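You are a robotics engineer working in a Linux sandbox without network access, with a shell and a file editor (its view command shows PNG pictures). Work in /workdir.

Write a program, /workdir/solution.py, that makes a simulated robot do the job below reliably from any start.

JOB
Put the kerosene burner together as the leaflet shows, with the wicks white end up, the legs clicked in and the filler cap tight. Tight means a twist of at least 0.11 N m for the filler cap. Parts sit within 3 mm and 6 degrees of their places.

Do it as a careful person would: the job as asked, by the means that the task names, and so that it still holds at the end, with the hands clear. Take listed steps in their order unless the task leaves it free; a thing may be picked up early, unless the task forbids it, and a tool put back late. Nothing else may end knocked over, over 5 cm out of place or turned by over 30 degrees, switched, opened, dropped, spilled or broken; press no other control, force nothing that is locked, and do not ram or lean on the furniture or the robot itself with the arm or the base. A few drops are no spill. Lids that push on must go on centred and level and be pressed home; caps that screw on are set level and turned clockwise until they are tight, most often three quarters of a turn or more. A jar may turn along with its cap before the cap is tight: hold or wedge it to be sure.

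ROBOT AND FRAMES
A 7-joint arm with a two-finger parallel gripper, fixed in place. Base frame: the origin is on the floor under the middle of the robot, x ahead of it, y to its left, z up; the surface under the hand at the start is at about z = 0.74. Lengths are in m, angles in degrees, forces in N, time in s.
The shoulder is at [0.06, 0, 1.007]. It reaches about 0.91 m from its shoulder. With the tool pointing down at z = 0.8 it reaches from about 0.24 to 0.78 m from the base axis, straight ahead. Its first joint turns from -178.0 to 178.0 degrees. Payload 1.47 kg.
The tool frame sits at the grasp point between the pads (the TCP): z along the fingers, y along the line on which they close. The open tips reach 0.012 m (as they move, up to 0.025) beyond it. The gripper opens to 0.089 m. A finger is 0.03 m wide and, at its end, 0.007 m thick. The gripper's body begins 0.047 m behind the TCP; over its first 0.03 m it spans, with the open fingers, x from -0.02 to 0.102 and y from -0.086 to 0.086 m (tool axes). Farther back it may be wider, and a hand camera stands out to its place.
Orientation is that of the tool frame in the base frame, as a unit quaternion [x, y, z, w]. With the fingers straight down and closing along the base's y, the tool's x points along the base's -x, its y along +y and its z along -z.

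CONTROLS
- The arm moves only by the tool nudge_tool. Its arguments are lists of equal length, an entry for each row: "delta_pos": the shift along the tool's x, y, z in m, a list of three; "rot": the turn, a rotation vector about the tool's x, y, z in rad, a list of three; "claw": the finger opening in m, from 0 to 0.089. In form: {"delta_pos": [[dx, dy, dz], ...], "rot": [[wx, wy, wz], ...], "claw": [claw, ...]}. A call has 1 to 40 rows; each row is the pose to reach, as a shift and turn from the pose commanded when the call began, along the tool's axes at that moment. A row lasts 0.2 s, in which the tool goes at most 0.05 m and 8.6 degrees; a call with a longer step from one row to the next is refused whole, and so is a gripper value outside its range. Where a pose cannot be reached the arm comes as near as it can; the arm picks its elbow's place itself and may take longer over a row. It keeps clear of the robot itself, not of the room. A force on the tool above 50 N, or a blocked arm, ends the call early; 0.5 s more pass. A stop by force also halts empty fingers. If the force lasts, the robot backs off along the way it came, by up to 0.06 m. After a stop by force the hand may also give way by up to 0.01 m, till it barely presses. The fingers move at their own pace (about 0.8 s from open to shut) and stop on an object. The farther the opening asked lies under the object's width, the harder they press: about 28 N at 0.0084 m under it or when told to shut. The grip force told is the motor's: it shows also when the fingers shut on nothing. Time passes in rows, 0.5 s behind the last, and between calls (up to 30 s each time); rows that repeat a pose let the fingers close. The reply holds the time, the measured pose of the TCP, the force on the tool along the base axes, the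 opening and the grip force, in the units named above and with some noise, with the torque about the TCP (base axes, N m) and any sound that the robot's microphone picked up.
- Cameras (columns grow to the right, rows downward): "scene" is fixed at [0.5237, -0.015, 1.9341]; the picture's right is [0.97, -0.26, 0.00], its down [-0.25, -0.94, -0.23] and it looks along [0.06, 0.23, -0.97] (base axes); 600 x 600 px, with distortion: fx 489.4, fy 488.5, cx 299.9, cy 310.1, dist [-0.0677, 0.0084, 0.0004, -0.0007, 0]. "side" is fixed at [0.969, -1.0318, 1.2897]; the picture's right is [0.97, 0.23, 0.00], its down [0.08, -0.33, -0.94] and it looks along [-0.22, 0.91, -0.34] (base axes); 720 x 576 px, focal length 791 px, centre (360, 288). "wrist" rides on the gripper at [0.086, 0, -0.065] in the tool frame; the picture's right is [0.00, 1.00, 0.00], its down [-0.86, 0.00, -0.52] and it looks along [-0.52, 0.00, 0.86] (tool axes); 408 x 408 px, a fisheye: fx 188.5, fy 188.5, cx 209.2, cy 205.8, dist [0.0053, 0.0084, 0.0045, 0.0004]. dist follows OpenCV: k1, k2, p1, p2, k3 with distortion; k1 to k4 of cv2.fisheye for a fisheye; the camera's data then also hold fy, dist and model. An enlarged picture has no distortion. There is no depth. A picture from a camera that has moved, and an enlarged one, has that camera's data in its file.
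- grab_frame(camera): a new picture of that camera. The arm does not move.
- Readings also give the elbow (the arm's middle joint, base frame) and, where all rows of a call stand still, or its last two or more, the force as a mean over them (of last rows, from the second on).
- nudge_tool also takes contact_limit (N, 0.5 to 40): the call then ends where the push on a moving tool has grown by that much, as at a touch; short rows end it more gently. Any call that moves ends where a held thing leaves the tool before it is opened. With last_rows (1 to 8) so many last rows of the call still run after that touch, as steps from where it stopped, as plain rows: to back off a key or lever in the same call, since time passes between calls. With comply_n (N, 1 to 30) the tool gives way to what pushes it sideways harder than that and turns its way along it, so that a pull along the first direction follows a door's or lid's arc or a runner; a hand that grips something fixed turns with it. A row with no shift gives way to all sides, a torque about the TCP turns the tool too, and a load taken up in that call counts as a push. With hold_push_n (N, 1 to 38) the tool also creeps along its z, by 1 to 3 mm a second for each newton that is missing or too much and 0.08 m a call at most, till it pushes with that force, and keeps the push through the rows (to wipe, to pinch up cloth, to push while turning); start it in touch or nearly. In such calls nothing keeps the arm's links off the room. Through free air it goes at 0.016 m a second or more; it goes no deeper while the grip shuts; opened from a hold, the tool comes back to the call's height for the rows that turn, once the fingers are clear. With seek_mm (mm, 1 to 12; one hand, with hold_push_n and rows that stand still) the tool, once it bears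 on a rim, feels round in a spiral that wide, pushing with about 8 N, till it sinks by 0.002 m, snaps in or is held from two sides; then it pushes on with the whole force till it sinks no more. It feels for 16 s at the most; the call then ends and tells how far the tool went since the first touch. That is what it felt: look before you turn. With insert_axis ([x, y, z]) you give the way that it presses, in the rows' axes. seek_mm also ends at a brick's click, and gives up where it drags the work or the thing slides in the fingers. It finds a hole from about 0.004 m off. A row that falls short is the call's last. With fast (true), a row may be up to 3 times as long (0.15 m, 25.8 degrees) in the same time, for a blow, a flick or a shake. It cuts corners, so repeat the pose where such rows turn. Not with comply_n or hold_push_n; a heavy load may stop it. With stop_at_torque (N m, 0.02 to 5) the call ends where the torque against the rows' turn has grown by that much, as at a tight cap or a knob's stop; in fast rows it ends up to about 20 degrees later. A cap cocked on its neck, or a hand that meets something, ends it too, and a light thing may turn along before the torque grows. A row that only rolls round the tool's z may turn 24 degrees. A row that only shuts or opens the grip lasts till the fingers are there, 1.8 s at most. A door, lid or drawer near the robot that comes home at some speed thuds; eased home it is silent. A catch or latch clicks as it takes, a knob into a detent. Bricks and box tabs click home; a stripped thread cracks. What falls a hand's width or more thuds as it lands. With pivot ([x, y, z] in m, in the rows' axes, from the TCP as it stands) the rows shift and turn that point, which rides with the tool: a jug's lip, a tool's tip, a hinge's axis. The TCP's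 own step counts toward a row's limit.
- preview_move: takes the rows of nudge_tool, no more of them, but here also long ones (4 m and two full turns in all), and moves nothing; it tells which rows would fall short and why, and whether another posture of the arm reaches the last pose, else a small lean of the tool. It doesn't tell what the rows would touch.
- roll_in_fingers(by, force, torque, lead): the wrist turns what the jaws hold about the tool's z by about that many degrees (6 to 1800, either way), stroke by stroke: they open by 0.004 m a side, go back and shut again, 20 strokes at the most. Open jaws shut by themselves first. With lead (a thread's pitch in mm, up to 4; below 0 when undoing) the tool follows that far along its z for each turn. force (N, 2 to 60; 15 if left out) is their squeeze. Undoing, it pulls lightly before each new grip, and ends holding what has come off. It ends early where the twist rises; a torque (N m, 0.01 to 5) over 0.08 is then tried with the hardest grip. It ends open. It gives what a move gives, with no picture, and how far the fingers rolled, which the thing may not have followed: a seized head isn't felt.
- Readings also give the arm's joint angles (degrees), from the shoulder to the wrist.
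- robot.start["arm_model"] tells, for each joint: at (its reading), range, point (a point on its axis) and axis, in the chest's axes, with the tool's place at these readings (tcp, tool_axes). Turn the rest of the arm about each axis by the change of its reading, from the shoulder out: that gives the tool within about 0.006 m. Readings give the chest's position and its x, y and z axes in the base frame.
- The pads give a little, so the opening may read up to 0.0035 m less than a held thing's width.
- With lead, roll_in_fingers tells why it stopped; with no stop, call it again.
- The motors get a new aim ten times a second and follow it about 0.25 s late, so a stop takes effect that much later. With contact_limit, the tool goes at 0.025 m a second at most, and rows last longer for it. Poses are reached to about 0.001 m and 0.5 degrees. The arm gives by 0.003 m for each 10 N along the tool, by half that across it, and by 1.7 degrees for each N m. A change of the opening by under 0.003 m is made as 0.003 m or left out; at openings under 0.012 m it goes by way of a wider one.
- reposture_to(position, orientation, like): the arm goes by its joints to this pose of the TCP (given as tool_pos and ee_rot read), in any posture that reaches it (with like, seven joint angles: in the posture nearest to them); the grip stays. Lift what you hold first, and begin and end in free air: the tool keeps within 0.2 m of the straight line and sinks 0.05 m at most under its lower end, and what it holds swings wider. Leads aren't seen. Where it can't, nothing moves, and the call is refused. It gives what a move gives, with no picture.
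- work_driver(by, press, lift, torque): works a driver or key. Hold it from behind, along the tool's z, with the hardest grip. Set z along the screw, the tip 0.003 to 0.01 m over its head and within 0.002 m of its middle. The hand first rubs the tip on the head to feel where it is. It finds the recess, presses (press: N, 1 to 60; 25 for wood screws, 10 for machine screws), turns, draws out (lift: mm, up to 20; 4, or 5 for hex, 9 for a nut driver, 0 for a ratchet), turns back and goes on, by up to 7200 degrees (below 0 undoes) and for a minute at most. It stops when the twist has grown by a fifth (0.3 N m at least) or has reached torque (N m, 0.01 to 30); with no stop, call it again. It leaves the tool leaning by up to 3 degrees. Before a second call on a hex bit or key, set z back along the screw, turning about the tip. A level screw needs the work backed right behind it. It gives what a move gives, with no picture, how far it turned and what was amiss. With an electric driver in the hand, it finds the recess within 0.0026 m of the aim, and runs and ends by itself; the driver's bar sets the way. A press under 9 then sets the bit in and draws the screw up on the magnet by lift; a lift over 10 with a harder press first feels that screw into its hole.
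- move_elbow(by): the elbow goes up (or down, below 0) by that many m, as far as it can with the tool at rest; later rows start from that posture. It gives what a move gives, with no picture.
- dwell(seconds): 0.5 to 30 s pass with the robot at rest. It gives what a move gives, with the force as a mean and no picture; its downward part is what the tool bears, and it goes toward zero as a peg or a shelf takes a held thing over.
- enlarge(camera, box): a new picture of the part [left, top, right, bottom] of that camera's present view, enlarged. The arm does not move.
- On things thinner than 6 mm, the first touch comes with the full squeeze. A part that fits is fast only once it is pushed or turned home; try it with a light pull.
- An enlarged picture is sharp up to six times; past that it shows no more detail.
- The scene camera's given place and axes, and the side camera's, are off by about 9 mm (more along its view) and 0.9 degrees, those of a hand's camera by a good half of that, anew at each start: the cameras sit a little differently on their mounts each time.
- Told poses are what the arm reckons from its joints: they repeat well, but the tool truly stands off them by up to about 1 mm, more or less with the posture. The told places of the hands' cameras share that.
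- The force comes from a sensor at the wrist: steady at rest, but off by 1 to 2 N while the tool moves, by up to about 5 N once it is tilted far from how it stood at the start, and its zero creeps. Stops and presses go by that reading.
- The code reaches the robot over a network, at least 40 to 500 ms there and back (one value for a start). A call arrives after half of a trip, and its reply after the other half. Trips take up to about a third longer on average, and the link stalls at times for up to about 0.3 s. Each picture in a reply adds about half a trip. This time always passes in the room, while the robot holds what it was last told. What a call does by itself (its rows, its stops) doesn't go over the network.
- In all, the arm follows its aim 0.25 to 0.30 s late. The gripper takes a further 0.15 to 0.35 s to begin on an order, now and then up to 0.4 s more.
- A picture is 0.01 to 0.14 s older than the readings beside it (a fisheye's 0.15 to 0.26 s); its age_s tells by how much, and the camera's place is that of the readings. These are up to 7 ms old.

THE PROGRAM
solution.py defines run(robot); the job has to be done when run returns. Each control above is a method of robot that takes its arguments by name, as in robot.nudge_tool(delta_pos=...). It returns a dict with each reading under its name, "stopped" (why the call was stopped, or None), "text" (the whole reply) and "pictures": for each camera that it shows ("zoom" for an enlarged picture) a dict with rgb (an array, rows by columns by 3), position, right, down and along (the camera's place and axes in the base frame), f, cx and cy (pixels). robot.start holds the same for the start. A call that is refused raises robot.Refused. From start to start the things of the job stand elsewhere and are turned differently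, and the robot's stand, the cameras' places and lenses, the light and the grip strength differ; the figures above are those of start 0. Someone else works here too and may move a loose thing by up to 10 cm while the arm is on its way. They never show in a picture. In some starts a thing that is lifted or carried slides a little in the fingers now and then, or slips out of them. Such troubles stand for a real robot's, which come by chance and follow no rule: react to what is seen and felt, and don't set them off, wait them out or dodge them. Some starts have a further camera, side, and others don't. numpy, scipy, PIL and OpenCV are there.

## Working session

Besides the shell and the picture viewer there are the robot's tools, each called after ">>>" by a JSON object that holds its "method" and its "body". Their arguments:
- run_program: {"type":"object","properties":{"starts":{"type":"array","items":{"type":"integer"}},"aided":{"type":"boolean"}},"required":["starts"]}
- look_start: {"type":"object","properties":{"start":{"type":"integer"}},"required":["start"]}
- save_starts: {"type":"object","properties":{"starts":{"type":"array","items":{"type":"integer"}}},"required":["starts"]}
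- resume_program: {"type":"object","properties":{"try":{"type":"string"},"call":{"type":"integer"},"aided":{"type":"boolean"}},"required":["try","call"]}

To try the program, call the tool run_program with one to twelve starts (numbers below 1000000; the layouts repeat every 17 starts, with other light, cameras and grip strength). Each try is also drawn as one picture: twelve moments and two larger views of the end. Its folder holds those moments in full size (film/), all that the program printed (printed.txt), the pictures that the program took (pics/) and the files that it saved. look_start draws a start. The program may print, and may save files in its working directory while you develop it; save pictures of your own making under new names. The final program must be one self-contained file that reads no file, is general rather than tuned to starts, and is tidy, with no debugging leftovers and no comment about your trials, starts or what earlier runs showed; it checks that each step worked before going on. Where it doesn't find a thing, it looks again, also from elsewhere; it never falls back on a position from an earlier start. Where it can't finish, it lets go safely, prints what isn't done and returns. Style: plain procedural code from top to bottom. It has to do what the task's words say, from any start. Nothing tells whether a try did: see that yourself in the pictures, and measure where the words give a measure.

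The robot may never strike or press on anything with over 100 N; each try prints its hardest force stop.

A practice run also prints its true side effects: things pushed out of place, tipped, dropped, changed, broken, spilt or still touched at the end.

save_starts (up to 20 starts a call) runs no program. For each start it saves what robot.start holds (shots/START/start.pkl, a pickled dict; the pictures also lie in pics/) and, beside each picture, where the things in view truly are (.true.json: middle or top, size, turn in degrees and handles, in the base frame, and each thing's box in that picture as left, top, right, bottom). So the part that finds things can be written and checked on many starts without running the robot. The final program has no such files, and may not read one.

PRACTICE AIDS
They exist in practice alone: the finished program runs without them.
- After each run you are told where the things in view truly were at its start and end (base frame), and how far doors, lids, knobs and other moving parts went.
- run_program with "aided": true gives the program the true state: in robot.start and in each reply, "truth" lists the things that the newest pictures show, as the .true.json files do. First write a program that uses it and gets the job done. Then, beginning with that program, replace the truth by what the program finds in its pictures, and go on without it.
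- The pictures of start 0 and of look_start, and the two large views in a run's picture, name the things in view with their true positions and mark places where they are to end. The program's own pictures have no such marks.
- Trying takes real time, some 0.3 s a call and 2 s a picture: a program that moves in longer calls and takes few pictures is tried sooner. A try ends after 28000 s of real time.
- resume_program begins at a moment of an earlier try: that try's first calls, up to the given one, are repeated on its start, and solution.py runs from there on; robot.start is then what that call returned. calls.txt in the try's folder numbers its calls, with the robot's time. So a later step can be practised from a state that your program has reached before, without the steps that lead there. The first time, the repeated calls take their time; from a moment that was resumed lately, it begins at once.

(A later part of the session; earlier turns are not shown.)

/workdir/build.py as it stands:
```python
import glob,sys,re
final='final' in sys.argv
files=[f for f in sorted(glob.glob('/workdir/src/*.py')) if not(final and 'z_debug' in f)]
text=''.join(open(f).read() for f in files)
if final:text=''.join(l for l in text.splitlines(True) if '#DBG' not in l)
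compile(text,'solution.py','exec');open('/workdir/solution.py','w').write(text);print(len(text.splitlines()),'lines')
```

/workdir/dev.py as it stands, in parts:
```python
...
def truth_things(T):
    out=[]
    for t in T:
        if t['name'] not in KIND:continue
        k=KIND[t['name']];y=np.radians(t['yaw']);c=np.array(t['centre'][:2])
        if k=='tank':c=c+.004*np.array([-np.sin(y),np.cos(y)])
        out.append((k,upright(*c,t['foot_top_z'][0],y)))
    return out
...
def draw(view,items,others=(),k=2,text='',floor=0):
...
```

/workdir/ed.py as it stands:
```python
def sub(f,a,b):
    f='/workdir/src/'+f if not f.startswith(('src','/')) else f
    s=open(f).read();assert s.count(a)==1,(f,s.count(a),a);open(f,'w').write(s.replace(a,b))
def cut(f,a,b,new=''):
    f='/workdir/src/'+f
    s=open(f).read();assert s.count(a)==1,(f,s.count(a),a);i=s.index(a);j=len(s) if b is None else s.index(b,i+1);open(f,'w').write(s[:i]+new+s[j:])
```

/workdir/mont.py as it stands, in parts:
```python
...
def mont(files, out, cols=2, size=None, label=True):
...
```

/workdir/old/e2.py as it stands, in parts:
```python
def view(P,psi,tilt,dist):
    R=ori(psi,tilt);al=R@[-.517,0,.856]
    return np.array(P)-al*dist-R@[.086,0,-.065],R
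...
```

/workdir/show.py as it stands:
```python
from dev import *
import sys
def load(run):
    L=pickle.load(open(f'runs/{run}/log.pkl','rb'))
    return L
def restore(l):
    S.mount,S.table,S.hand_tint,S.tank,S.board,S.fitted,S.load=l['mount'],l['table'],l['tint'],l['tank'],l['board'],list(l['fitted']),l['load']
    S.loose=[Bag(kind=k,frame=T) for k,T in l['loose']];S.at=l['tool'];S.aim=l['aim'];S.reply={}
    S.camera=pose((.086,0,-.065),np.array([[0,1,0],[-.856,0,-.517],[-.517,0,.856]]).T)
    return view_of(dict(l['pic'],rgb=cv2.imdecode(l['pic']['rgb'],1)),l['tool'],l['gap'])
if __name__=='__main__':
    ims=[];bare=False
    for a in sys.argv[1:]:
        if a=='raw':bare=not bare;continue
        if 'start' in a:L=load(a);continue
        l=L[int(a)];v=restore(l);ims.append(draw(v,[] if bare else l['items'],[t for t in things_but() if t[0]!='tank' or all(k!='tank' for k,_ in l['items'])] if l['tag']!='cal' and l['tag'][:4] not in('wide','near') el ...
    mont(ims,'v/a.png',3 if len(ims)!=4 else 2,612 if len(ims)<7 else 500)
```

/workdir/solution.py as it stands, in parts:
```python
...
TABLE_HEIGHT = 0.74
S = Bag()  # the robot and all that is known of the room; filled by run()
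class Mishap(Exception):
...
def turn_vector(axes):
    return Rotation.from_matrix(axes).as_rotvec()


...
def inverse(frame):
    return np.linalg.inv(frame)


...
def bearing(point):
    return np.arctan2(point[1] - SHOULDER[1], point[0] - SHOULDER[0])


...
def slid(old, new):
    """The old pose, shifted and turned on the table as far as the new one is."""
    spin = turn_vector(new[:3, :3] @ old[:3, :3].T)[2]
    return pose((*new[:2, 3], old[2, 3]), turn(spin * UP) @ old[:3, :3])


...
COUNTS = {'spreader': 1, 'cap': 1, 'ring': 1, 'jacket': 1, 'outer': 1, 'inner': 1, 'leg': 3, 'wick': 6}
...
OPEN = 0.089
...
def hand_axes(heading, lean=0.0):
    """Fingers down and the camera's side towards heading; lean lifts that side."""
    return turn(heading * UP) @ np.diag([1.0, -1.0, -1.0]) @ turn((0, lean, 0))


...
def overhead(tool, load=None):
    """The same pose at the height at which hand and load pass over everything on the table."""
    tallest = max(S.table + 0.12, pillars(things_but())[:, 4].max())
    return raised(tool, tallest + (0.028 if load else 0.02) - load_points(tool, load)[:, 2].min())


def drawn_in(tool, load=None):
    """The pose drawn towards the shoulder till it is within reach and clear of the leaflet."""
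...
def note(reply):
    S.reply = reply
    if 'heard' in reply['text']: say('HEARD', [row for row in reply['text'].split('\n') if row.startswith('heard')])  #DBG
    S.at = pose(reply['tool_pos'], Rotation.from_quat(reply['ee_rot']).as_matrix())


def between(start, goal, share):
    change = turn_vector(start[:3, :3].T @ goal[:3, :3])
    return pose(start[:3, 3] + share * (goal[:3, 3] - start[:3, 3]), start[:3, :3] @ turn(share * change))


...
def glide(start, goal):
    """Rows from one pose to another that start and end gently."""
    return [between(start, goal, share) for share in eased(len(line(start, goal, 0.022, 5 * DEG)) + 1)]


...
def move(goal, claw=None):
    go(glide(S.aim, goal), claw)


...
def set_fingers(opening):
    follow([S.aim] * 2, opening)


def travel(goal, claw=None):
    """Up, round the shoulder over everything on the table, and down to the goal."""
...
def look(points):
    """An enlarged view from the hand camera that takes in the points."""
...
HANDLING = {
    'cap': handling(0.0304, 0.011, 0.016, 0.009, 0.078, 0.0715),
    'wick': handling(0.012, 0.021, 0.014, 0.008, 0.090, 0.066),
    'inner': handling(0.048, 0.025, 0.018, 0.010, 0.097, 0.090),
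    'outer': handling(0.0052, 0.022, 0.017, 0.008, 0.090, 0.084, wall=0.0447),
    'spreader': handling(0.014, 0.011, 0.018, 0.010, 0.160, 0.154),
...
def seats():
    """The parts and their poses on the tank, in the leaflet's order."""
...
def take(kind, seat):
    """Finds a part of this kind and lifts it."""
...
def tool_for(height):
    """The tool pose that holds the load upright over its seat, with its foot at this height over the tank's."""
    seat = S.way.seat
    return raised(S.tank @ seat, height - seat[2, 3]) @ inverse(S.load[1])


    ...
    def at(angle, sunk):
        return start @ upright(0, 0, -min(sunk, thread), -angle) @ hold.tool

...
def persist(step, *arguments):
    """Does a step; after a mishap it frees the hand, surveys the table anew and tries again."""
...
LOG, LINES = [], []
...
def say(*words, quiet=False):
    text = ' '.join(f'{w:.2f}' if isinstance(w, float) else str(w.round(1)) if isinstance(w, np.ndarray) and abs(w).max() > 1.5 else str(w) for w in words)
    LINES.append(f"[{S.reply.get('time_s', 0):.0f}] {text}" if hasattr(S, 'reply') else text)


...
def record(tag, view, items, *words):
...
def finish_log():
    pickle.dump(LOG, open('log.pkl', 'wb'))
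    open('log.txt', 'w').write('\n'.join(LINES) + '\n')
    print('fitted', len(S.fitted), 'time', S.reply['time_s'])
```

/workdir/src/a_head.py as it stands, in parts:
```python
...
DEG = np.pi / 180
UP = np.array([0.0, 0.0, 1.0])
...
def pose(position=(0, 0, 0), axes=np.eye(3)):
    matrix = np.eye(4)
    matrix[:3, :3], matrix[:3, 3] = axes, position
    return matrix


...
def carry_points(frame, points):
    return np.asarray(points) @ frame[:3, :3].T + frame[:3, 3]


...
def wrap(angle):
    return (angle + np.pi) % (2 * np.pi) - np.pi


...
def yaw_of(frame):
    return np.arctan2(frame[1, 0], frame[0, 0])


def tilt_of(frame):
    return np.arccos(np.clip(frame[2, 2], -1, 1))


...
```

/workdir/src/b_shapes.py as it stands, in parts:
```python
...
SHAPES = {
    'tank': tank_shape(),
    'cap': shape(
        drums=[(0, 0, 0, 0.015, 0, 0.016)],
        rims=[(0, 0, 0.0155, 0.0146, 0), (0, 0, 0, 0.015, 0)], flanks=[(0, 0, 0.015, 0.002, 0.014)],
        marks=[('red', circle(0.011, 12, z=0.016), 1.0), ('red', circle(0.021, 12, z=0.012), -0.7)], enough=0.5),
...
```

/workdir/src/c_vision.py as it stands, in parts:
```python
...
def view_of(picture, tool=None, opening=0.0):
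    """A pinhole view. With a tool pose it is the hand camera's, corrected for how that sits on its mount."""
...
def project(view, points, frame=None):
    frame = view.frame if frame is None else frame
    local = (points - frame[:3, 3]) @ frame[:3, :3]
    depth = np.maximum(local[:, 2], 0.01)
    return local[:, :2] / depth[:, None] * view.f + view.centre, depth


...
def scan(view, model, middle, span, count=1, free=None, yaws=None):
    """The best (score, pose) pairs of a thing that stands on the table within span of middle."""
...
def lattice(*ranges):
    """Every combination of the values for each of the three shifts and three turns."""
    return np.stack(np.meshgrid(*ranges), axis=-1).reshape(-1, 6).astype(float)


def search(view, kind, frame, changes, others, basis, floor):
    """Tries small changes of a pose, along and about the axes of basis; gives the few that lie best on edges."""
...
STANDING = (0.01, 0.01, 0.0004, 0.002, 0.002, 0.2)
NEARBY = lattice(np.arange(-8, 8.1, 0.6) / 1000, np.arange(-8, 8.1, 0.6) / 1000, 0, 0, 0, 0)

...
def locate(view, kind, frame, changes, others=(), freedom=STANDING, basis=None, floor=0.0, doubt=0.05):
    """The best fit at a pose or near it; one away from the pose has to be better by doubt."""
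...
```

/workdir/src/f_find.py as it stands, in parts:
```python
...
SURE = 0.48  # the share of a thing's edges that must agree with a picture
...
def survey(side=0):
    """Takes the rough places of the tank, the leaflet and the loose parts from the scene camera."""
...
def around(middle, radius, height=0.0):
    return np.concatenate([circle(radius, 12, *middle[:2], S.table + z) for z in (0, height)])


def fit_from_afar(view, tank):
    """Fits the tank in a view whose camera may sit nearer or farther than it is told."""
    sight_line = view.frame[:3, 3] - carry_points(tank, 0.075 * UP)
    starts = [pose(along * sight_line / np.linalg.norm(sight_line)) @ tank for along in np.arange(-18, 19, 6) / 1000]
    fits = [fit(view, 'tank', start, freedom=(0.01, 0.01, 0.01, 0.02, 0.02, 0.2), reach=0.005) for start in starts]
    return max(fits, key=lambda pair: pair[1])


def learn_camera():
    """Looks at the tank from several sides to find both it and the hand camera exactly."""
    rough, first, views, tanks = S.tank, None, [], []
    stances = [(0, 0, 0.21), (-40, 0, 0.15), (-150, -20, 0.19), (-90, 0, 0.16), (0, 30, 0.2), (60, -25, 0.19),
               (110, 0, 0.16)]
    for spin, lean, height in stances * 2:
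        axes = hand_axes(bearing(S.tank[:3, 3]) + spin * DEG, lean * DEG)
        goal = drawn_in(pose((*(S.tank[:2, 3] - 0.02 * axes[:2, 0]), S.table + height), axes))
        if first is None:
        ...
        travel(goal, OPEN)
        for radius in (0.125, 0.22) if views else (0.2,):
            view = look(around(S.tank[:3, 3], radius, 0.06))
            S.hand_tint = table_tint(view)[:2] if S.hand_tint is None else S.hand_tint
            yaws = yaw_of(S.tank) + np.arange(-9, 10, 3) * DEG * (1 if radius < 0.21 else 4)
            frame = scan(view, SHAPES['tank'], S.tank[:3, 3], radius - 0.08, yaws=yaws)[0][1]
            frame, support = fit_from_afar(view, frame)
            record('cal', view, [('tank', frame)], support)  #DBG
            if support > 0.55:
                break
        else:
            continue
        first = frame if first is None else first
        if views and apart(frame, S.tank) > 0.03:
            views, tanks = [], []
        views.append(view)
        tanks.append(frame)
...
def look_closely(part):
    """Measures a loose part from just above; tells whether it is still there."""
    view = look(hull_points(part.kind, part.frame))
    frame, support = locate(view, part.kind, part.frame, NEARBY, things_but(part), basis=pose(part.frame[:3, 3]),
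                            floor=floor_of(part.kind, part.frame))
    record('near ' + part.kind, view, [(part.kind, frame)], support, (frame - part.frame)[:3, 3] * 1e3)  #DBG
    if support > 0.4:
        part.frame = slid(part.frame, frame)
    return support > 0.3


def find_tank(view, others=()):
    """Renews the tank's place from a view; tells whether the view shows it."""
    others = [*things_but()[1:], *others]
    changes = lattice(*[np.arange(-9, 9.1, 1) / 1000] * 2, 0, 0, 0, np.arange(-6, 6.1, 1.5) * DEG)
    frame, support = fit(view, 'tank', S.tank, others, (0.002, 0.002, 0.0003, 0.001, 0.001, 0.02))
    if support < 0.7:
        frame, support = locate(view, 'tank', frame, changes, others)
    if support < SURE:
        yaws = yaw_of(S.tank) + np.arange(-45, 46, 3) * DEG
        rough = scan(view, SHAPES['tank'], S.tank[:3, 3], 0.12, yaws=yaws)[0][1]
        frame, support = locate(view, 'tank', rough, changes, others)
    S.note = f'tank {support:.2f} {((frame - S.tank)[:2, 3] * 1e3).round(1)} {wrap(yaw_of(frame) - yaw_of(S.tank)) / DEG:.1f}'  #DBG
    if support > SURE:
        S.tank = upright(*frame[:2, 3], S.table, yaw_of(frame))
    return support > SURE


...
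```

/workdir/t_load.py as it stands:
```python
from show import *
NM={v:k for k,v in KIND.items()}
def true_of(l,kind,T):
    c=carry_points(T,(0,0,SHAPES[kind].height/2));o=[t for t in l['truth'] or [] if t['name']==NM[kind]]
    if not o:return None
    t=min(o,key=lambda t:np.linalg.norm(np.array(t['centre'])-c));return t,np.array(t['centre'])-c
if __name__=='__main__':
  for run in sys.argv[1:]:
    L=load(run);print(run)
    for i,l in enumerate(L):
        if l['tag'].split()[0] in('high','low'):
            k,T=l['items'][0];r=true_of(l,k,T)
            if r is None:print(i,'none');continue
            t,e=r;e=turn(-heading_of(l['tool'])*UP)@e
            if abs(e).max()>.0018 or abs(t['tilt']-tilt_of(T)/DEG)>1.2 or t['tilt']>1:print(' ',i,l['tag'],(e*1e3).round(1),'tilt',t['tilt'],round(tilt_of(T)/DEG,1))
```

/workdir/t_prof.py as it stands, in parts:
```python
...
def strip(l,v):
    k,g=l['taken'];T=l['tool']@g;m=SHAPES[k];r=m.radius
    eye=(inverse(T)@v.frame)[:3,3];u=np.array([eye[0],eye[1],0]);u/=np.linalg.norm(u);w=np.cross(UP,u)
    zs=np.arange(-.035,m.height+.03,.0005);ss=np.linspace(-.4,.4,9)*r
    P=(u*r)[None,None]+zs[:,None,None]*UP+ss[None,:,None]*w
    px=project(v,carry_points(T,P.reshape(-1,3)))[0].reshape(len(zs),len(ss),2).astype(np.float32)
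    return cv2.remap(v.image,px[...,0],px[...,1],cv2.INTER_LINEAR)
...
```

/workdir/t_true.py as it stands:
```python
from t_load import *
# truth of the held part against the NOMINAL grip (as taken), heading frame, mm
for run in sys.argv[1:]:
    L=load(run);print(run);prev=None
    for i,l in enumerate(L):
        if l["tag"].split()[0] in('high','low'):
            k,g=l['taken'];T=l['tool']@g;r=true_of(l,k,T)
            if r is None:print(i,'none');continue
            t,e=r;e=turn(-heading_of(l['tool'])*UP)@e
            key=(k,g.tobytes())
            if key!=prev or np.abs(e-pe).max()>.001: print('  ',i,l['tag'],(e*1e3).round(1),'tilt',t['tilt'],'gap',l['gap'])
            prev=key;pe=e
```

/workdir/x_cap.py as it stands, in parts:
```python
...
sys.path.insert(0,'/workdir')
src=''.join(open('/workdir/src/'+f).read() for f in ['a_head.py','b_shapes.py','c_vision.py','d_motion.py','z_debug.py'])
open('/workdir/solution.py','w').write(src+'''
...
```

```bash
cd /workdir; cat > t_cal2.py <<'EOF'
from show import *
ims=[]
for a in sys.argv[1:]:
    if 'start' in a:L=load(a);continue
    l=L[int(a)];v=restore(l);v.frame=v.told;T=l['items'][0][1]
    fr=scan(v,SHAPES['tank'],T[:3,3],.045,yaws=yaw_of(T)+np.arange(-9,10,3)*DEG)[0][1];F,s=fit_from_afar(v,fr)
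    tr=dict(truth_things(l['truth'])).get('tank');print(a,round(s,2),((F-tr)[:3,3]*1e3).round(1),round(wrap(yaw_of(F)-yaw_of(tr))/DEG,1),round(tilt_of(F)/DEG,1),'scan',((fr-tr)[:2,3]*1e3).round(1),round(wrap(yaw_of(fr)-yaw_of(tr))/DEG,1),'f',round(v.f))
    ims.append(draw(v,[('tank',F)],k=1.5,text=f'{a} {s:.2f}'))
mont(ims,'v/a.png',3,600)
EOF
python3 t_cal2.py 011_start1 1 3 011_start3 1 011_start8 1 012_start16 3 10; grep -h mount runs/01[12]*/log.txt | cut -c1-90
```

```text
1 0.49 [4.1 6.1 5.5] -0.5 1.1 scan [5.2 4.4] -0.6 f 224
3 0.41 [ 1.7 -3.7  4.4] 1.7 2.7 scan [ 1.2 -6.8] 2.3 f 189
1 0.36 [ -1.2 -13.    5. ] -1.4 0.5 scan [ -2.6 -14.2] -2.6 f 216
1 0.29 [-2.7 -2.6 -6.7] -5.0 0.7 scan [-0.3 -3.8] -5.6 f 217
3 0.47 [-2.9 -8.4  6.5] 0.1 0.6 scan [-1.1 -7.8] 0.4 f 95
10 0.46 [-2.  -8.2  8.9] -0.2 1.0 scan [ 0.7 -6.1] 0.1 f 95
[60] mount [ 3.8 -0.3  5.9] [0.463 0.334 0.74 ] [0.74 0.59 0.8  0.87 0.74 0.81 0.59]
[52] mount [ 1.4  3.4 -5.3] [ 0.636 -0.308  0.74 ] [0.67 0.62 0.68 0.88 0.91 0.84 0.88]
[43] mount [-6.2  1.6 -4.5] [0.564 0.149 0.74 ] [0.79 0.88 0.78 0.89 0.92 0.69 0.92]
[53] mount [-1.1 -4.6 -3. ] [0.634 0.262 0.74 ] [0.87 0.92 0.83 0.86 0.92 0.68 0.94]
[46] mount [ 2.7 -0.7  0.2] [0.671 0.155 0.739] [0.93 0.89 0.88 0.9  0.95 0.66 0.93]
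[55] mount [ 0.7  1.5 -3. ] [0.664 0.143 0.74 ] [0.66 0.8  0.77 0.81 0.9  0.53 0.79]
[70] mount [-9.5 -2.7  6.1] [0.629 0.262 0.741] [0.73 0.57 0.87 0.53 0.75 0.73 0.6 ]
[42] mount [-2.2 -5.2  1.6] [0.389 0.38  0.74 ] [0.89 0.89 0.73 0.94 0.94 0.72 0.9 ]
[44] mount [ 3.5  1.3 -5.3] [0.581 0.253 0.74 ] [0.78 0.85 0.78 0.85 0.91 0.57 0.83]
[46] mount [ -1.9   0.2 -10. ] [ 0.637 -0.173  0.74 ] [0.89 0.91 0.81 0.9  0.93 0.73 0.73]
[50] mount [ 3.   4.5 -5.9] [0.528 0.182 0.74 ] [0.74 0.63 0.82 0.87 0.93 0.56 0.61]
[52] mount [1.4 5.8 8.9] [0.615 0.116 0.74 ] [0.88 0.86 0.87 0.73 0.86 0.91 0.89]
[47] mount [ 2.1  0.2 -1.8] [0.649 0.134 0.74 ] [0.8  0.85 0.81 0.85 0.92 0.56 0.87]
[64] mount [-1.  -4.4 -3.1] [0.634 0.262 0.74 ] [0.89 0.91 0.82 0.92 0.92 0.93 0.93]
[61] mount [ 2.4 -1.2  0.2] [0.591 0.193 0.739] [0.81 0.88 0.95 0.68 0.95 0.94 0.93]
[49] mount [ 2.7 -2.3 -8.8] [0.667 0.14  0.739] [0.85 0.77 0.88 0.77 0.95 0.71 0.76]
[194] mount [ 3.4 -3.  10.4] [0.626 0.1   0.74 ] [0.78 0.69 0.73 0.91]
[54] mount [ 0.4  1.7 -3. ] [0.664 0.143 0.741] [0.68 0.77 0.73 0.81 0.91 0.56 0.82]
[48] mount [-1.8 -0.5 -9.9] [ 0.637 -0.173  0.74 ] [0.89 0.93 0.84 0.92 0.91 0.74 0.73]
[43] mount [1.5 5.9 9.2] [0.615 0.116 0.74 ] [0.82 0.91 0.84 0.88 0.91 0.61 0.87]
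```

View /workdir/v/a.png

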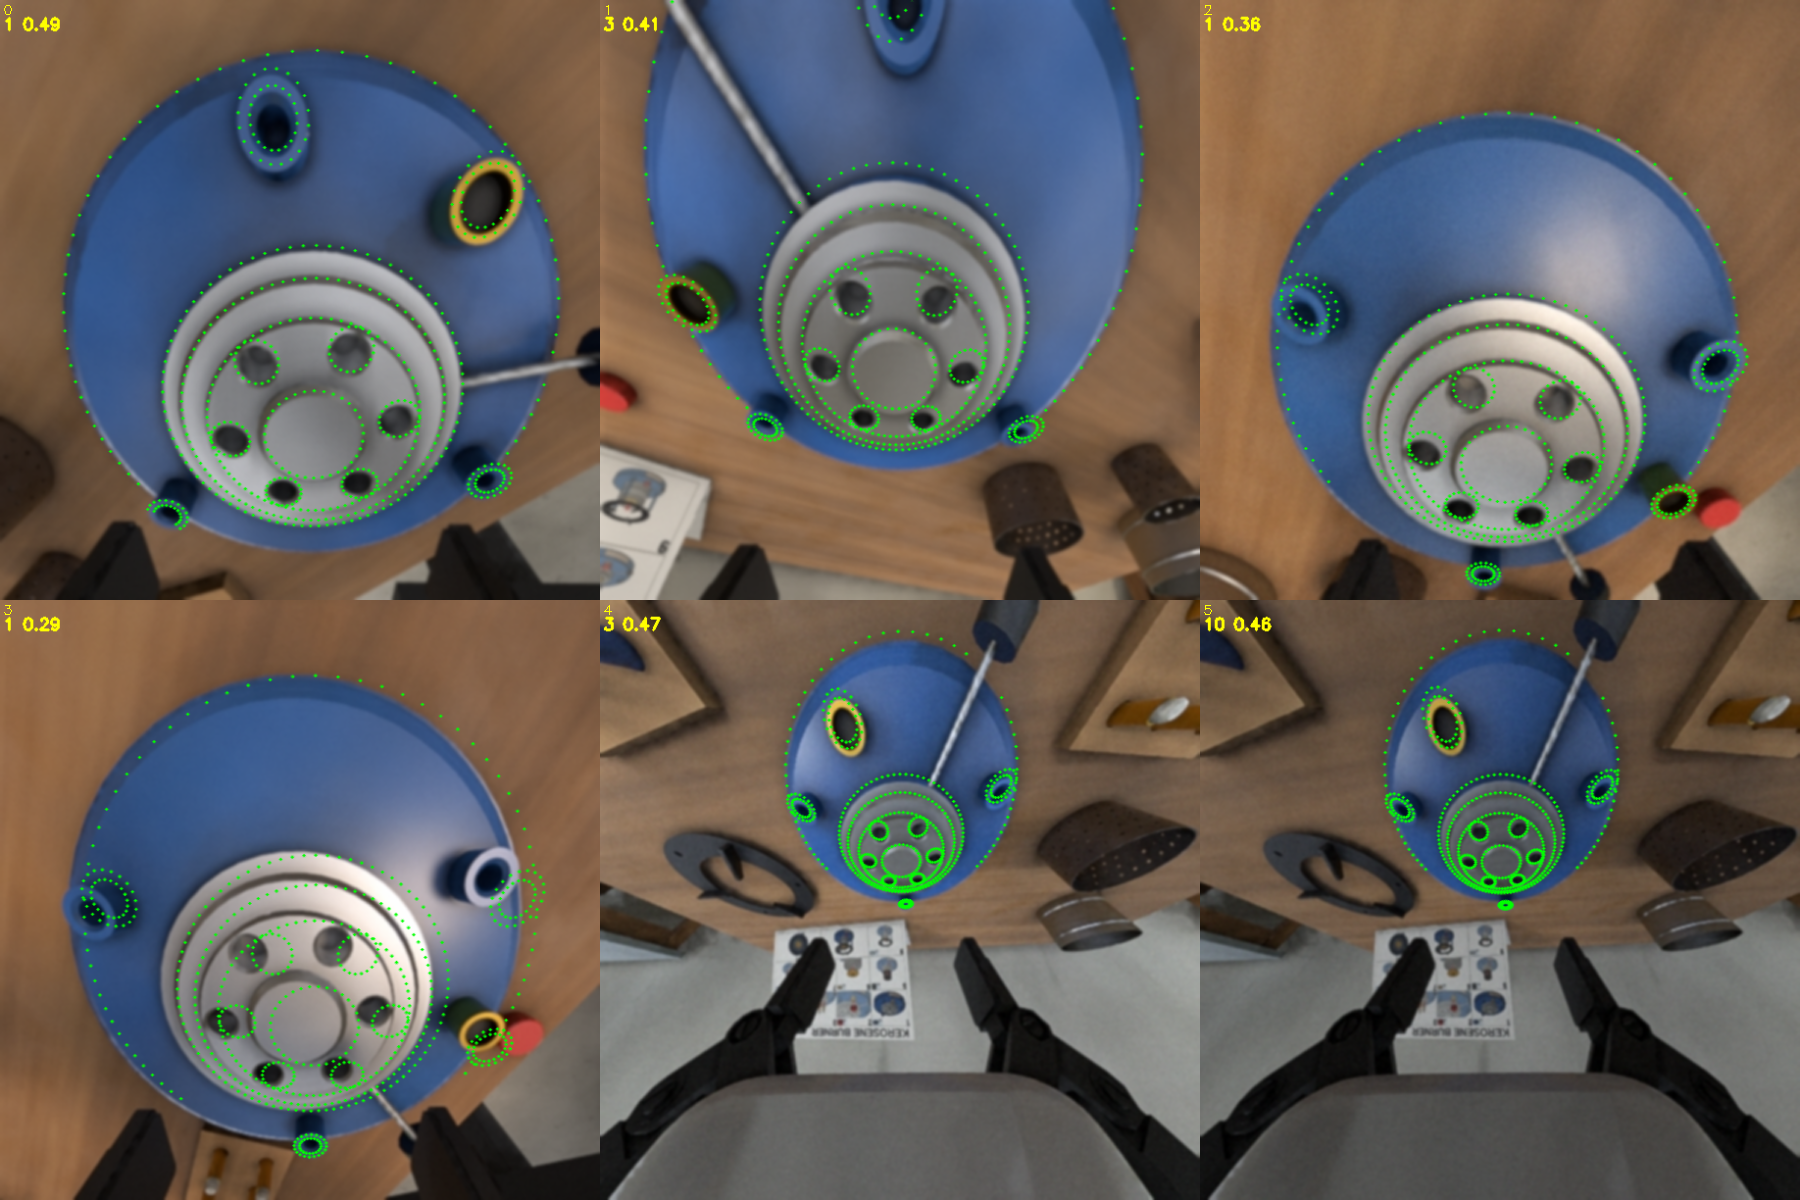

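```bash
cd /workdir; python3 - <<'EOF'
from ed import *
cut('f_find.py','def fit_from_afar','def learn_camera','''def fit_from_afar(view, tank):
    """Fits the tank in a view whose camera may sit nearer or farther than it is told."""
    sight_line = view.frame[:3, 3] - carry_points(tank, 0.075 * UP)
    shifts = lattice(*[np.arange(-14, 14.1, 1.4) / 1000] * 2, np.arange(-16, 17, 4) / 1000, 0, 0, 0)
    shifts[:, :3] = shifts[:, :3] * (1, 1, 0) + shifts[:, 2:3] * sight_line / np.linalg.norm(sight_line)
    spins = lattice(*[(-0.001, 0, 0.001)] * 3, 0, 0, np.arange(-10, 10.1, 1) * DEG)
    fits = [locate(view, 'tank', start, spins, freedom=(0.01, 0.01, 0.01, 0.02, 0.02, 0.2), doubt=0)
            for start in search(view, 'tank', tank, shifts, (), pose(tank[:3, 3]), 0.0)]
    return max(fits, key=lambda pair: pair[1], default=(tank, 0.0))


''')
EOF
cat > t_cal3.py <<'EOF'
from show import *
for run in sys.argv[1:]:
    o=[];t0=time.time()
    for i,l in enumerate(load(run)):
        if l['tag']!='cal' or i>16:continue
        v=restore(l);v.frame=v.told;T=l['items'][0][1]
        fr=scan(v,SHAPES['tank'],T[:3,3],.045,yaws=yaw_of(T)+np.arange(-9,10,3)*DEG)[0][1];F,s=fit_from_afar(v,fr);o.append(s)
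    print(run,np.round(o,2),f'{(time.time()-t0)/len(o):.1f}s')
EOF
(python3 t_cal3.py 012_start{2,6,9,12,13,14,15,16} >o1 & python3 t_cal3.py 011_start{1,3,4,5,8,10,11} > o2; wait); cat o1 o2
```

```text
012_start2 [0.69 0.82 0.76 0.84 0.91 0.56 0.83] 2.7s
012_start6 [0.9  0.94 0.85 0.94 0.93 0.91 0.74 0.93 0.74] 2.2s
012_start9 [0.89 0.92 0.87 0.91 0.92 0.64 0.63 0.91] 2.1s
012_start12 [0.83 0.86 0.82 0.85 0.92 0.58 0.59 0.87] 3.0s
012_start13 [0.9  0.94 0.85 0.93 0.93 0.68 0.69 0.95 0.96] 2.8s
012_start14 [0.92 0.93 0.26 0.82 0.92 0.95 0.72 0.95 0.94 0.93] 3.1s
012_start15 [0.87 0.95 0.77 0.88 0.92 0.77 0.96 0.73 0.93 0.77] 3.2s
012_start16 [0.89 0.73 0.82 0.78 0.92 0.69 0.71 0.87 0.74 0.81 0.8  0.92 0.69 0.73] 2.8s
011_start1 [0.76 0.8  0.59 0.75 0.64 0.81 0.88 0.55 0.56 0.8  0.83 0.79 0.59 0.78 0.62] 2.7s
011_start3 [0.73 0.74 0.57 0.77 0.67 0.77 0.61 0.87 0.57 0.82 0.81 0.75 0.57 0.77 0.68 0.78 0.62] 2.6s
011_start4 [0.9  0.95 0.87 0.77 0.95 0.95 0.74 0.95] 2.6s
011_start5 [0.8  0.85 0.84 0.87 0.91 0.6  0.87] 3.0s
011_start8 [0.74 0.88 0.67 0.85 0.88 0.92 0.64 0.64 0.87 0.65] 3.0s
011_start10 [0.75 0.86 0.67 0.83 0.74 0.88 0.9  0.59 0.57 0.85 0.9 ] 3.0s
011_start11 [0.81 0.93 0.81 0.91 0.9  0.71 0.94] 2.6s
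```

```bash
cd /workdir; python3 - <<'EOF'
from ed import *
sub('f_find.py','if support > 0.55:','if support > SURE:')
sub('c_vision.py','NEARBY = lattice(np.arange(-8, 8.1, 0.6) / 1000, np.arange(-8, 8.1, 0.6) / 1000, 0, 0, 0, 0)','NEARBY = lattice(*[np.arange(-10.2, 10.3, 0.6) / 1000] * 2, 0, 0, 0, 0)')
sub('f_find.py','''    if support > 0.4:
        part.frame = slid(part.frame, frame)
    return support > 0.3
''','''    if support > SURE:
        part.frame = slid(part.frame, frame)
    return support > (0.62 if SHAPES[part.kind].foot else SURE)
''')
EOF
cat > x_drop.py <<'EOF'


def run(robot):
    vars(S).update(robot=robot, mount=np.eye(4), scene_error=np.eye(4), table=TABLE_HEIGHT, hand_tint=None,
                   tank=None, board=None, loose=[], fitted=[], emptied=[], load=None, claw=OPEN, tight=False)
    note(robot.start)
    S.aim = S.at.copy()
    S.camera = inverse(S.at) @ view_of(robot.start['pictures']['wrist']).told
    rng = np.random.default_rng(int(S.at[0, 3] * 1e5))
    persist(learn_camera)
    global COUNTS
    order = [s for s in seats() if s[0] != 'ring']
    order = [order[i] for i in (7, 8, 10, 9, 0, 1, 2, 3, 4, 5, 11, 12, 13)]
    counts = dict(COUNTS)
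    for kind, seat in order:
        try:
            take(kind, seat)
            f = rng.uniform(0.15, 1)
            top = drawn_in(overhead(S.aim, S.load), S.load)
            load = S.load
            if f < 0.5:
                move(between(S.aim, top, f * 2))
                S.load = None
                set_fingers(S.way.hold.width + 0.004)
            else:
                move(top)
                goal = drawn_in(overhead(tool_for(HANDLING[kind].entry), S.load), S.load)
                goal = pose(goal[:3, 3], top[:3, :3])
                rows = glide(top, between(top, goal, 0.6))
                n = int(len(rows) * (f - 0.5) * 1.2)
                S.load = None
                rows = [inverse(S.aim) @ r for r in rows]
                note(robot.nudge_tool(delta_pos=[r[:3, 3].tolist() for r in rows], rot=[turn_vector(r[:3, :3]).tolist() for r in rows],
                                      claw=[0.0 if i < n else S.way.hold.width + 0.004 for i in range(len(rows))]))
                S.aim = S.aim @ rows[-1]
            COUNTS[kind] -= 1
            say('DROP', kind, f, 'foot', (S.at @ load[1])[:3, 3].round(3).tolist(), 'from', S.way.start[:3, 3].round(3).tolist())
            set_fingers(OPEN)
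            move(drawn_in(overhead(S.aim)))
        except Mishap as m:
            say('MISHAP', m)
    COUNTS.update(counts)
    survey()
    truth = robot.grab_frame(camera='scene')['truth']
    LOG[-1]['truth'] = truth
    for t in truth:
        say('END', t['name'], t['centre'], t['tilt'], t['yaw'], t['size'])
    for t in truth:
        c = np.array(t['centre'])
        if t['tilt'] > 20 and c[2] > 0.7:
            try:
                above = drawn_in(pose((c[0], c[1], S.table + 0.17), hand_axes(bearing(c) + rng.uniform(-2, 2))))
                travel(above, OPEN)
                record('fallen ' + t['name'], look(around(c, 0.12, 0.03)), [])
            except Mishap as m:
                say('MISHAP', m)
    finish_log()
EOF
python3 build.py; cat x_drop.py >> solution.py
```

```text
1614 lines
```

>>> {"method": "run_program", "body": {"starts": [1,4,7,8], "aided": true}}

```text
start 1: the program ran to its end; ended at 483 s after 247 calls; force stops 0; side effects: ks leg0 on the floor; ks leg1 was dropped, not set down; ks leg0 was dropped, not set down; ks jacket was dropped, not set down; ks inner was dropped, not set down; ks outer was dropped, not set down; picture: runs/013_start1/film.png
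truly, at the start (base frame, m): kerosene tank middle [0.465, 0.328, 0.788], turned 38.0 degrees; wick tube middle [0.162, 0.48, 0.771], turned -67.0 degrees; wick tube middle [0.179, 0.441, 0.771], turned -67.0 degrees; wick tube middle [0.195, 0.403, 0.771], turned -67.0 degrees; wick tube middle [0.2, 0.496, 0.771], turned -67.0 degrees; wick tube middle [0.217, 0.458, 0.771], turned -67.0 degrees; wick tube middle [0.234, 0.419, 0.771], turned -67.0 degrees; inner flame tube middle [0.263, 0.562, 0.775], turned 141.0 degrees; outer flame tube middle [0.386, 0.574, 0.778], turned -41.0 degrees; burner jacket middle [0.19, 0.71, 0.788], turned 0.0 degrees; flame spreader middle [0.707, -0.104, 0.752], turned -19.0 degrees; pot ring middle [0.781, 0.107, 0.756], turned -132.0 degrees; burner leg middle [0.548, 0.071, 0.813], turned -40.0 degrees; burner leg middle [0.587, 0.039, 0.813], turned -40.0 degrees; burner leg middle [0.625, 0.007, 0.813], turned -40.0 degrees; filler cap middle [0.719, 0.311, 0.748], turned 80.0 degrees
truly, at the end (base frame, m): kerosene tank middle [0.465, 0.328, 0.788], turned 38.0 degrees; wick tube middle [0.162, 0.48, 0.771], turned -67.0 degrees; wick tube middle [0.326, 0.382, 0.746], turned -74.0 degrees; wick tube middle [0.194, 0.403, 0.771], turned -53.0 degrees; wick tube middle [0.2, 0.496, 0.771], turned -67.0 degrees; wick tube middle [0.304, 0.467, 0.746], turned -44.0 degrees; wick tube middle [0.25, 0.385, 0.746], turned -70.0 degrees; inner flame tube middle [0.282, 0.493, 0.775], turned 163.0 degrees; outer flame tube middle [0.376, 1.094, 0.788], turned -102.0 degrees; burner jacket middle [0.335, 0.717, 0.801], turned -83.0 degrees; flame spreader middle [0.671, -0.016, 0.753], turned 147.0 degrees; pot ring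 middle [0.781, 0.107, 0.756], turned -132.0 degrees; burner leg middle [0.309, -0.021, 0.008], turned -83.0 degrees; burner leg middle [0.536, 0.189, 0.774], turned 29.0 degrees; burner leg middle [0.624, 0.008, 0.813], turned -41.0 degrees; filler cap middle [0.76, 0.275, 0.748], turned 17.0 degrees
fitted 0 time 482.6

start 4: the program ran to its end; ended at 452 s after 232 calls; force stops 0; side effects: ks inner was dropped, not set down; ks leg0 was dropped, not set down; ks leg2 was dropped, not set down; picture: runs/013_start4/film.png
truly, at the start (base frame, m): kerosene tank middle [0.387, 0.375, 0.788], turned -37.0 degrees; wick tube middle [0.112, 0.513, 0.771], turned -38.0 degrees; wick tube middle [0.144, 0.487, 0.771], turned -38.0 degrees; wick tube middle [0.177, 0.461, 0.771], turned -38.0 degrees; wick tube middle [0.138, 0.546, 0.771], turned -38.0 degrees; wick tube middle [0.171, 0.52, 0.771], turned -38.0 degrees; wick tube middle [0.203, 0.494, 0.771], turned -38.0 degrees; inner flame tube middle [0.017, 0.59, 0.775], turned -151.0 degrees; outer flame tube middle [0.426, 0.684, 0.778], turned 93.0 degrees; burner jacket middle [0.131, 0.687, 0.788], turned -133.0 degrees; flame spreader middle [0.556, 0.023, 0.752], turned 145.0 degrees; pot ring middle [0.661, 0.205, 0.756], turned -45.0 degrees; burner leg middle [0.419, 0.144, 0.813], turned -38.0 degrees; burner leg middle [0.458, 0.114, 0.813], turned -38.0 degrees; burner leg middle [0.498, 0.083, 0.813], turned -38.0 degrees; filler cap middle [0.743, 0.062, 0.748], turned 85.0 degrees
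truly, at the end (base frame, m): kerosene tank middle [0.442, 0.333, 0.788], turned -37.0 degrees; wick tube middle [0.112, 0.513, 0.771], turned -38.0 degrees; wick tube middle [0.146, 0.488, 0.771], turned 32.0 degrees; wick tube middle [0.292, 0.427, 0.746], turned -133.0 degrees; wick tube middle [0.138, 0.546, 0.771], turned -38.0 degrees; wick tube middle [0.171, 0.52, 0.771], turned -38.0 degrees; wick tube middle [0.204, 0.494, 0.771], turned -38.0 degrees; inner flame tube middle [0.036, 0.579, 0.775], turned -146.0 degrees; outer flame tube middle [0.422, 0.506, 0.788], turned -147.0 degrees; burner jacket middle [0.13, 0.684, 0.788], turned -135.0 degrees; flame spreader middle [0.551, 0.046, 0.752], turned 135.0 degrees; pot ring middle [0.661, 0.205, 0.756], turned -45.0 degrees; burner leg middle [0.418, 0.145, 0.813], turned -10.0 degrees; burner leg middle [0.457, 0.114, 0.813], turned -37.0 degrees; burner leg middle [0.389, 0.203, 0.748], turned -108.0 degrees; filler cap middle [0.644, 0.119, 0.76], turned 71.0 degrees
fitted 0 time 451.5

start 7: the program ran to its end; ended at 507 s after 238 calls; force stops 0; side effects: ks leg1 was dropped, not set down; ks leg2 was dropped, not set down; ks jacket was dropped, not set down; ks inner was dropped, not set down; ks leg0 was dropped, not set down; ks outer was dropped, not set down; picture: runs/013_start7/film.png
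truly, at the start (base frame, m): kerosene tank middle [0.415, 0.405, 0.788], turned 130.0 degrees; wick tube middle [0.201, 0.58, 0.771], turned -65.0 degrees; wick tube middle [0.219, 0.542, 0.771], turned -65.0 degrees; wick tube middle [0.236, 0.504, 0.771], turned -65.0 degrees; wick tube middle [0.239, 0.598, 0.771], turned -65.0 degrees; wick tube middle [0.257, 0.56, 0.771], turned -65.0 degrees; wick tube middle [0.274, 0.522, 0.771], turned -65.0 degrees; inner flame tube middle [0.033, 0.518, 0.775], turned -25.0 degrees; outer flame tube middle [0.345, 0.64, 0.778], turned -33.0 degrees; burner jacket middle [0.087, 0.666, 0.788], turned 8.0 degrees; flame spreader middle [0.645, 0.037, 0.752], turned 64.0 degrees; pot ring middle [0.713, 0.237, 0.756], turned -41.0 degrees; burner leg middle [0.485, 0.192, 0.813], turned -47.0 degrees; burner leg middle [0.519, 0.156, 0.813], turned -47.0 degrees; burner leg middle [0.553, 0.119, 0.813], turned -47.0 degrees; filler cap middle [0.563, -0.009, 0.748], turned 32.0 degrees
truly, at the end (base frame, m): kerosene tank middle [0.416, 0.404, 0.788], turned 130.0 degrees; wick tube middle [0.244, 0.562, 0.784], turned -115.0 degrees; wick tube middle [0.253, 0.487, 0.766], turned -51.0 degrees; wick tube middle [0.246, 0.527, 0.766], turned 23.0 degrees; wick tube middle [0.242, 0.597, 0.771], turned -66.0 degrees; wick tube middle [0.262, 0.558, 0.772], turned -52.0 degrees; wick tube middle [0.292, 0.524, 0.766], turned -175.0 degrees; inner flame tube middle [0.276, 0.465, 0.775], turned -178.0 degrees; outer flame tube middle [0.33, 0.622, 0.778], turned 9.0 degrees; burner jacket middle [0.042, 0.623, 0.788], turned 132.0 degrees; flame spreader middle [0.646, 0.036, 0.752], turned 59.0 degrees; pot ring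 middle [0.713, 0.237, 0.756], turned -41.0 degrees; burner leg middle [0.418, 0.238, 0.756], turned 67.0 degrees; burner leg middle [0.565, 0.225, 0.756], turned 135.0 degrees; burner leg middle [0.571, 0.036, 0.756], turned -167.0 degrees; filler cap middle [0.536, 0.293, 0.748], turned 53.0 degrees
fitted 0 time 506.4

start 8: the program ran to its end; ended at 648 s after 298 calls; force stops 0; side effects: ks leg0 was dropped, not set down; ks jacket was dropped, not set down; ks inner was dropped, not set down; ks outer was dropped, not set down; ks leg1 was dropped, not set down; picture: runs/013_start8/film.png
truly, at the start (base frame, m): kerosene tank middle [0.526, 0.18, 0.788], turned -43.0 degrees; wick tube middle [0.302, 0.317, 0.771], turned -36.0 degrees; wick tube middle [0.336, 0.292, 0.771], turned -36.0 degrees; wick tube middle [0.37, 0.267, 0.771], turned -36.0 degrees; wick tube middle [0.327, 0.351, 0.771], turned -36.0 degrees; wick tube middle [0.361, 0.326, 0.771], turned -36.0 degrees; wick tube middle [0.395, 0.301, 0.771], turned -36.0 degrees; inner flame tube middle [0.266, 0.442, 0.775], turned -28.0 degrees; outer flame tube middle [0.587, 0.45, 0.778], turned 128.0 degrees; burner jacket middle [0.35, 0.616, 0.788], turned -164.0 degrees; flame spreader middle [0.782, -0.19, 0.752], turned 11.0 degrees; pot ring middle [0.832, 0.044, 0.756], turned 64.0 degrees; burner leg middle [0.574, -0.062, 0.813], turned -26.0 degrees; burner leg middle [0.619, -0.084, 0.813], turned -26.0 degrees; burner leg middle [0.664, -0.106, 0.813], turned -26.0 degrees; filler cap middle [0.429, 0.042, 0.748], turned -81.0 degrees
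truly, at the end (base frame, m): kerosene tank middle [0.526, 0.18, 0.788], turned -43.0 degrees; wick tube middle [0.404, 0.256, 0.759], turned -12.0 degrees; wick tube middle [0.353, 0.284, 0.787], turned 14.0 degrees; wick tube middle [0.431, 0.278, 0.746], turned -18.0 degrees; wick tube middle [0.327, 0.351, 0.771], turned -36.0 degrees; wick tube middle [0.361, 0.325, 0.771], turned -42.0 degrees; wick tube middle [0.395, 0.301, 0.771], turned -36.0 degrees; inner flame tube middle [0.376, 0.33, 0.795], turned -41.0 degrees; outer flame tube middle [0.521, 0.467, 0.778], turned 133.0 degrees; burner jacket middle [0.267, 0.582, 0.788], turned -165.0 degrees; flame spreader middle [0.783, -0.186, 0.752], turned 7.0 degrees; pot ring middle [0.832, 0.044, 0.756], turned 64.0 degrees; burner leg middle [0.573, -0.062, 0.813], turned 19.0 degrees; burner leg middle [0.69, 0.023, 0.748], turned 21.0 degrees; burner leg middle [0.663, -0.107, 0.813], turned -26.0 degrees; filler cap middle [0.448, 0.056, 0.748], turned -84.0 degrees
fitted 0 time 647.5
```

```bash
cd /workdir; python3 t_true.py 012_start{2,6,9,12,14,15,16} | awk '{ $1=$1; print }' | python3 -c "
import sys,re
for l in sys.stdin:
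    m=re.search(r'\[(.*)\] tilt (\d+)',l)
    if not m: print(l.strip());continue
    v=[float(x) for x in m[1].split()]
    if abs(v[2])>2 or abs(v[1])>2 or abs(v[0])>3.2 or int(m[2])>1: print('  ',l.strip())
"; grep -h "slid ring" runs/012*/log.txt; grep -h "insert" runs/012*/log.txt | awk '{k=$3; s=$6; if (s>2.5||s<-2.5||$4!="True") print}' | grep -v "short 2[34]" | cut -c1-60; for s in 1 4 7 8; do grep "END" runs/013_start$s/log.txt | grep -v "\] 0 \|tank" | cut -d' ' -f3-; echo; done
cat > t_sc.py <<'EOF'
from show import *
def scene_view(l):
    v=Bag(**l['view']);v.image=cv2.imdecode(v.image,1).astype(np.float32);v.tones=20*np.sqrt(v.image+10);v.maps={};return v
if __name__=='__main__':
  ims=[]
  for run in sys.argv[1:]:
    l=[l for l in load(run) if l['tag']=='scene'][-1];v=scene_view(l);c=project(v,l['tank'][None,:3,3])[0][0].astype(int)
    im=np.pad(v.image,((500,500),(500,500),(0,0)))[c[1]+500-300:c[1]+500+260,c[0]+500-400:c[0]+500+400];ims.append(im[...,::-1].astype(np.uint8))
  cv2.imwrite('v/a.png',np.vstack([np.hstack(ims[:2]),np.hstack(ims[2:])]))
EOF
python3 t_sc.py 013_start{1,4,7,8}
```

```text
012_start2
   26 high wick [-1.2 -0.6 -2.4] tilt 0 gap 0.0115
   84 high ring [-0.5 -0.8 -4.4] tilt 4 gap 0.0061
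012_start6
012_start9
012_start12
012_start14
   56 high outer [-3.9 -0.8 0.8] tilt 1 gap 0.0061
   61 high spreader [-3.2 2.3 -2.4] tilt 0 gap 0.0139
   63 low spreader [-0.4 0.2 -0.7] tilt 5 gap 0.0139
012_start15
   13 high cap [-2. 0.9 2.5] tilt 0 gap 0.0307
   46 high wick [-2.2 0.6 2.6] tilt 0 gap 0.0122
   61 high spreader [-3.8 1.5 0.1] tilt 0 gap 0.0141
   80 low leg [-2. 0.4 2.2] tilt 0 gap 0.0147
012_start16
[826] slid ring [-44.6   4.2] None
[846] slid ring [-45.1   1.4] None
[834] slid ring [-43.8   4.9] None
[993] slid ring [-44.2   4.1] None
[96] insert cap True short 4.1 [-0.6, -0.2, 0.8] 0.0299
[273] insert wick True short 19.8 [-0.1, 0.1, -0.3] 0.0119
[250] insert wick True short 19.9 [0.0, 0.1, 0.1] 0.0122
[529] insert inner True short 3.0 [1.3, 2.0, -1.0] 0.0512
[617] insert spreader True short 2.7 [1.7, -0.3, 0.1] 0.0134
[722] insert leg True short 9.7 [0.3, -0.1, -0.2] 0.0145
wick tube [0.326, 0.382, 0.746] 90 -74.00 [0.012, 0.012, 0.055]
wick tube [0.304, 0.467, 0.746] 90 -44.00 [0.012, 0.012, 0.055]
wick tube [0.25, 0.385, 0.746] 90 -70.00 [0.012, 0.012, 0.055]
outer flame tube [0.376, 1.094, 0.788] 90 -102.00 [0.097, 0.097, 0.076]
burner jacket [0.335, 0.717, 0.801] 90 -83.00 [0.122, 0.122, 0.096]
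flame spreader [0.671, -0.016, 0.753] 150 147.00 [0.062, 0.062, 0.024]
burner leg [0.309, -0.021, 0.008] 90 -83.00 [0.015, 0.015, 0.135]
burner leg [0.536, 0.189, 0.774] 63 29.00 [0.015, 0.015, 0.135]
filler cap [0.76, 0.275, 0.748] 180 17.00 [0.032, 0.03, 0.016]

wick tube [0.292, 0.427, 0.746] 90 -133.00 [0.012, 0.012, 0.055]
outer flame tube [0.422, 0.506, 0.788] 90 -147.00 [0.097, 0.097, 0.076]
burner leg [0.389, 0.203, 0.748] 90 -108.00 [0.015, 0.015, 0.135]

wick tube [0.244, 0.562, 0.784] 41 -115.00 [0.012, 0.012, 0.055]
wick tube [0.253, 0.487, 0.766] 90 -51.00 [0.012, 0.012, 0.055]
wick tube [0.246, 0.527, 0.766] 90 23.00 [0.012, 0.012, 0.055]
wick tube [0.262, 0.558, 0.772] 11 -52.00 [0.012, 0.012, 0.055]
wick tube [0.292, 0.524, 0.766] 90 -175.00 [0.012, 0.012, 0.055]
inner flame tube [0.276, 0.465, 0.775] 180 -178.00 [0.052, 0.052, 0.07]
burner jacket [0.042, 0.623, 0.788] 180 132.00 [0.122, 0.122, 0.096]
burner leg [0.418, 0.238, 0.756] 99 67.00 [0.015, 0.015, 0.135]
burner leg [0.565, 0.225, 0.756] 99 135.00 [0.015, 0.015, 0.135]
burner leg [0.571, 0.036, 0.756] 99 -167.00 [0.015, 0.015, 0.135]
filler cap [0.536, 0.293, 0.748] 180 53.00 [0.032, 0.03, 0.016]

wick tube [0.404, 0.256, 0.759] 56 -12.00 [0.012, 0.012, 0.055]
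wick tube [0.431, 0.278, 0.746] 90 -18.00 [0.012, 0.012, 0.055]
burner leg [0.69, 0.023, 0.748] 90 21.00 [0.015, 0.015, 0.135]
```

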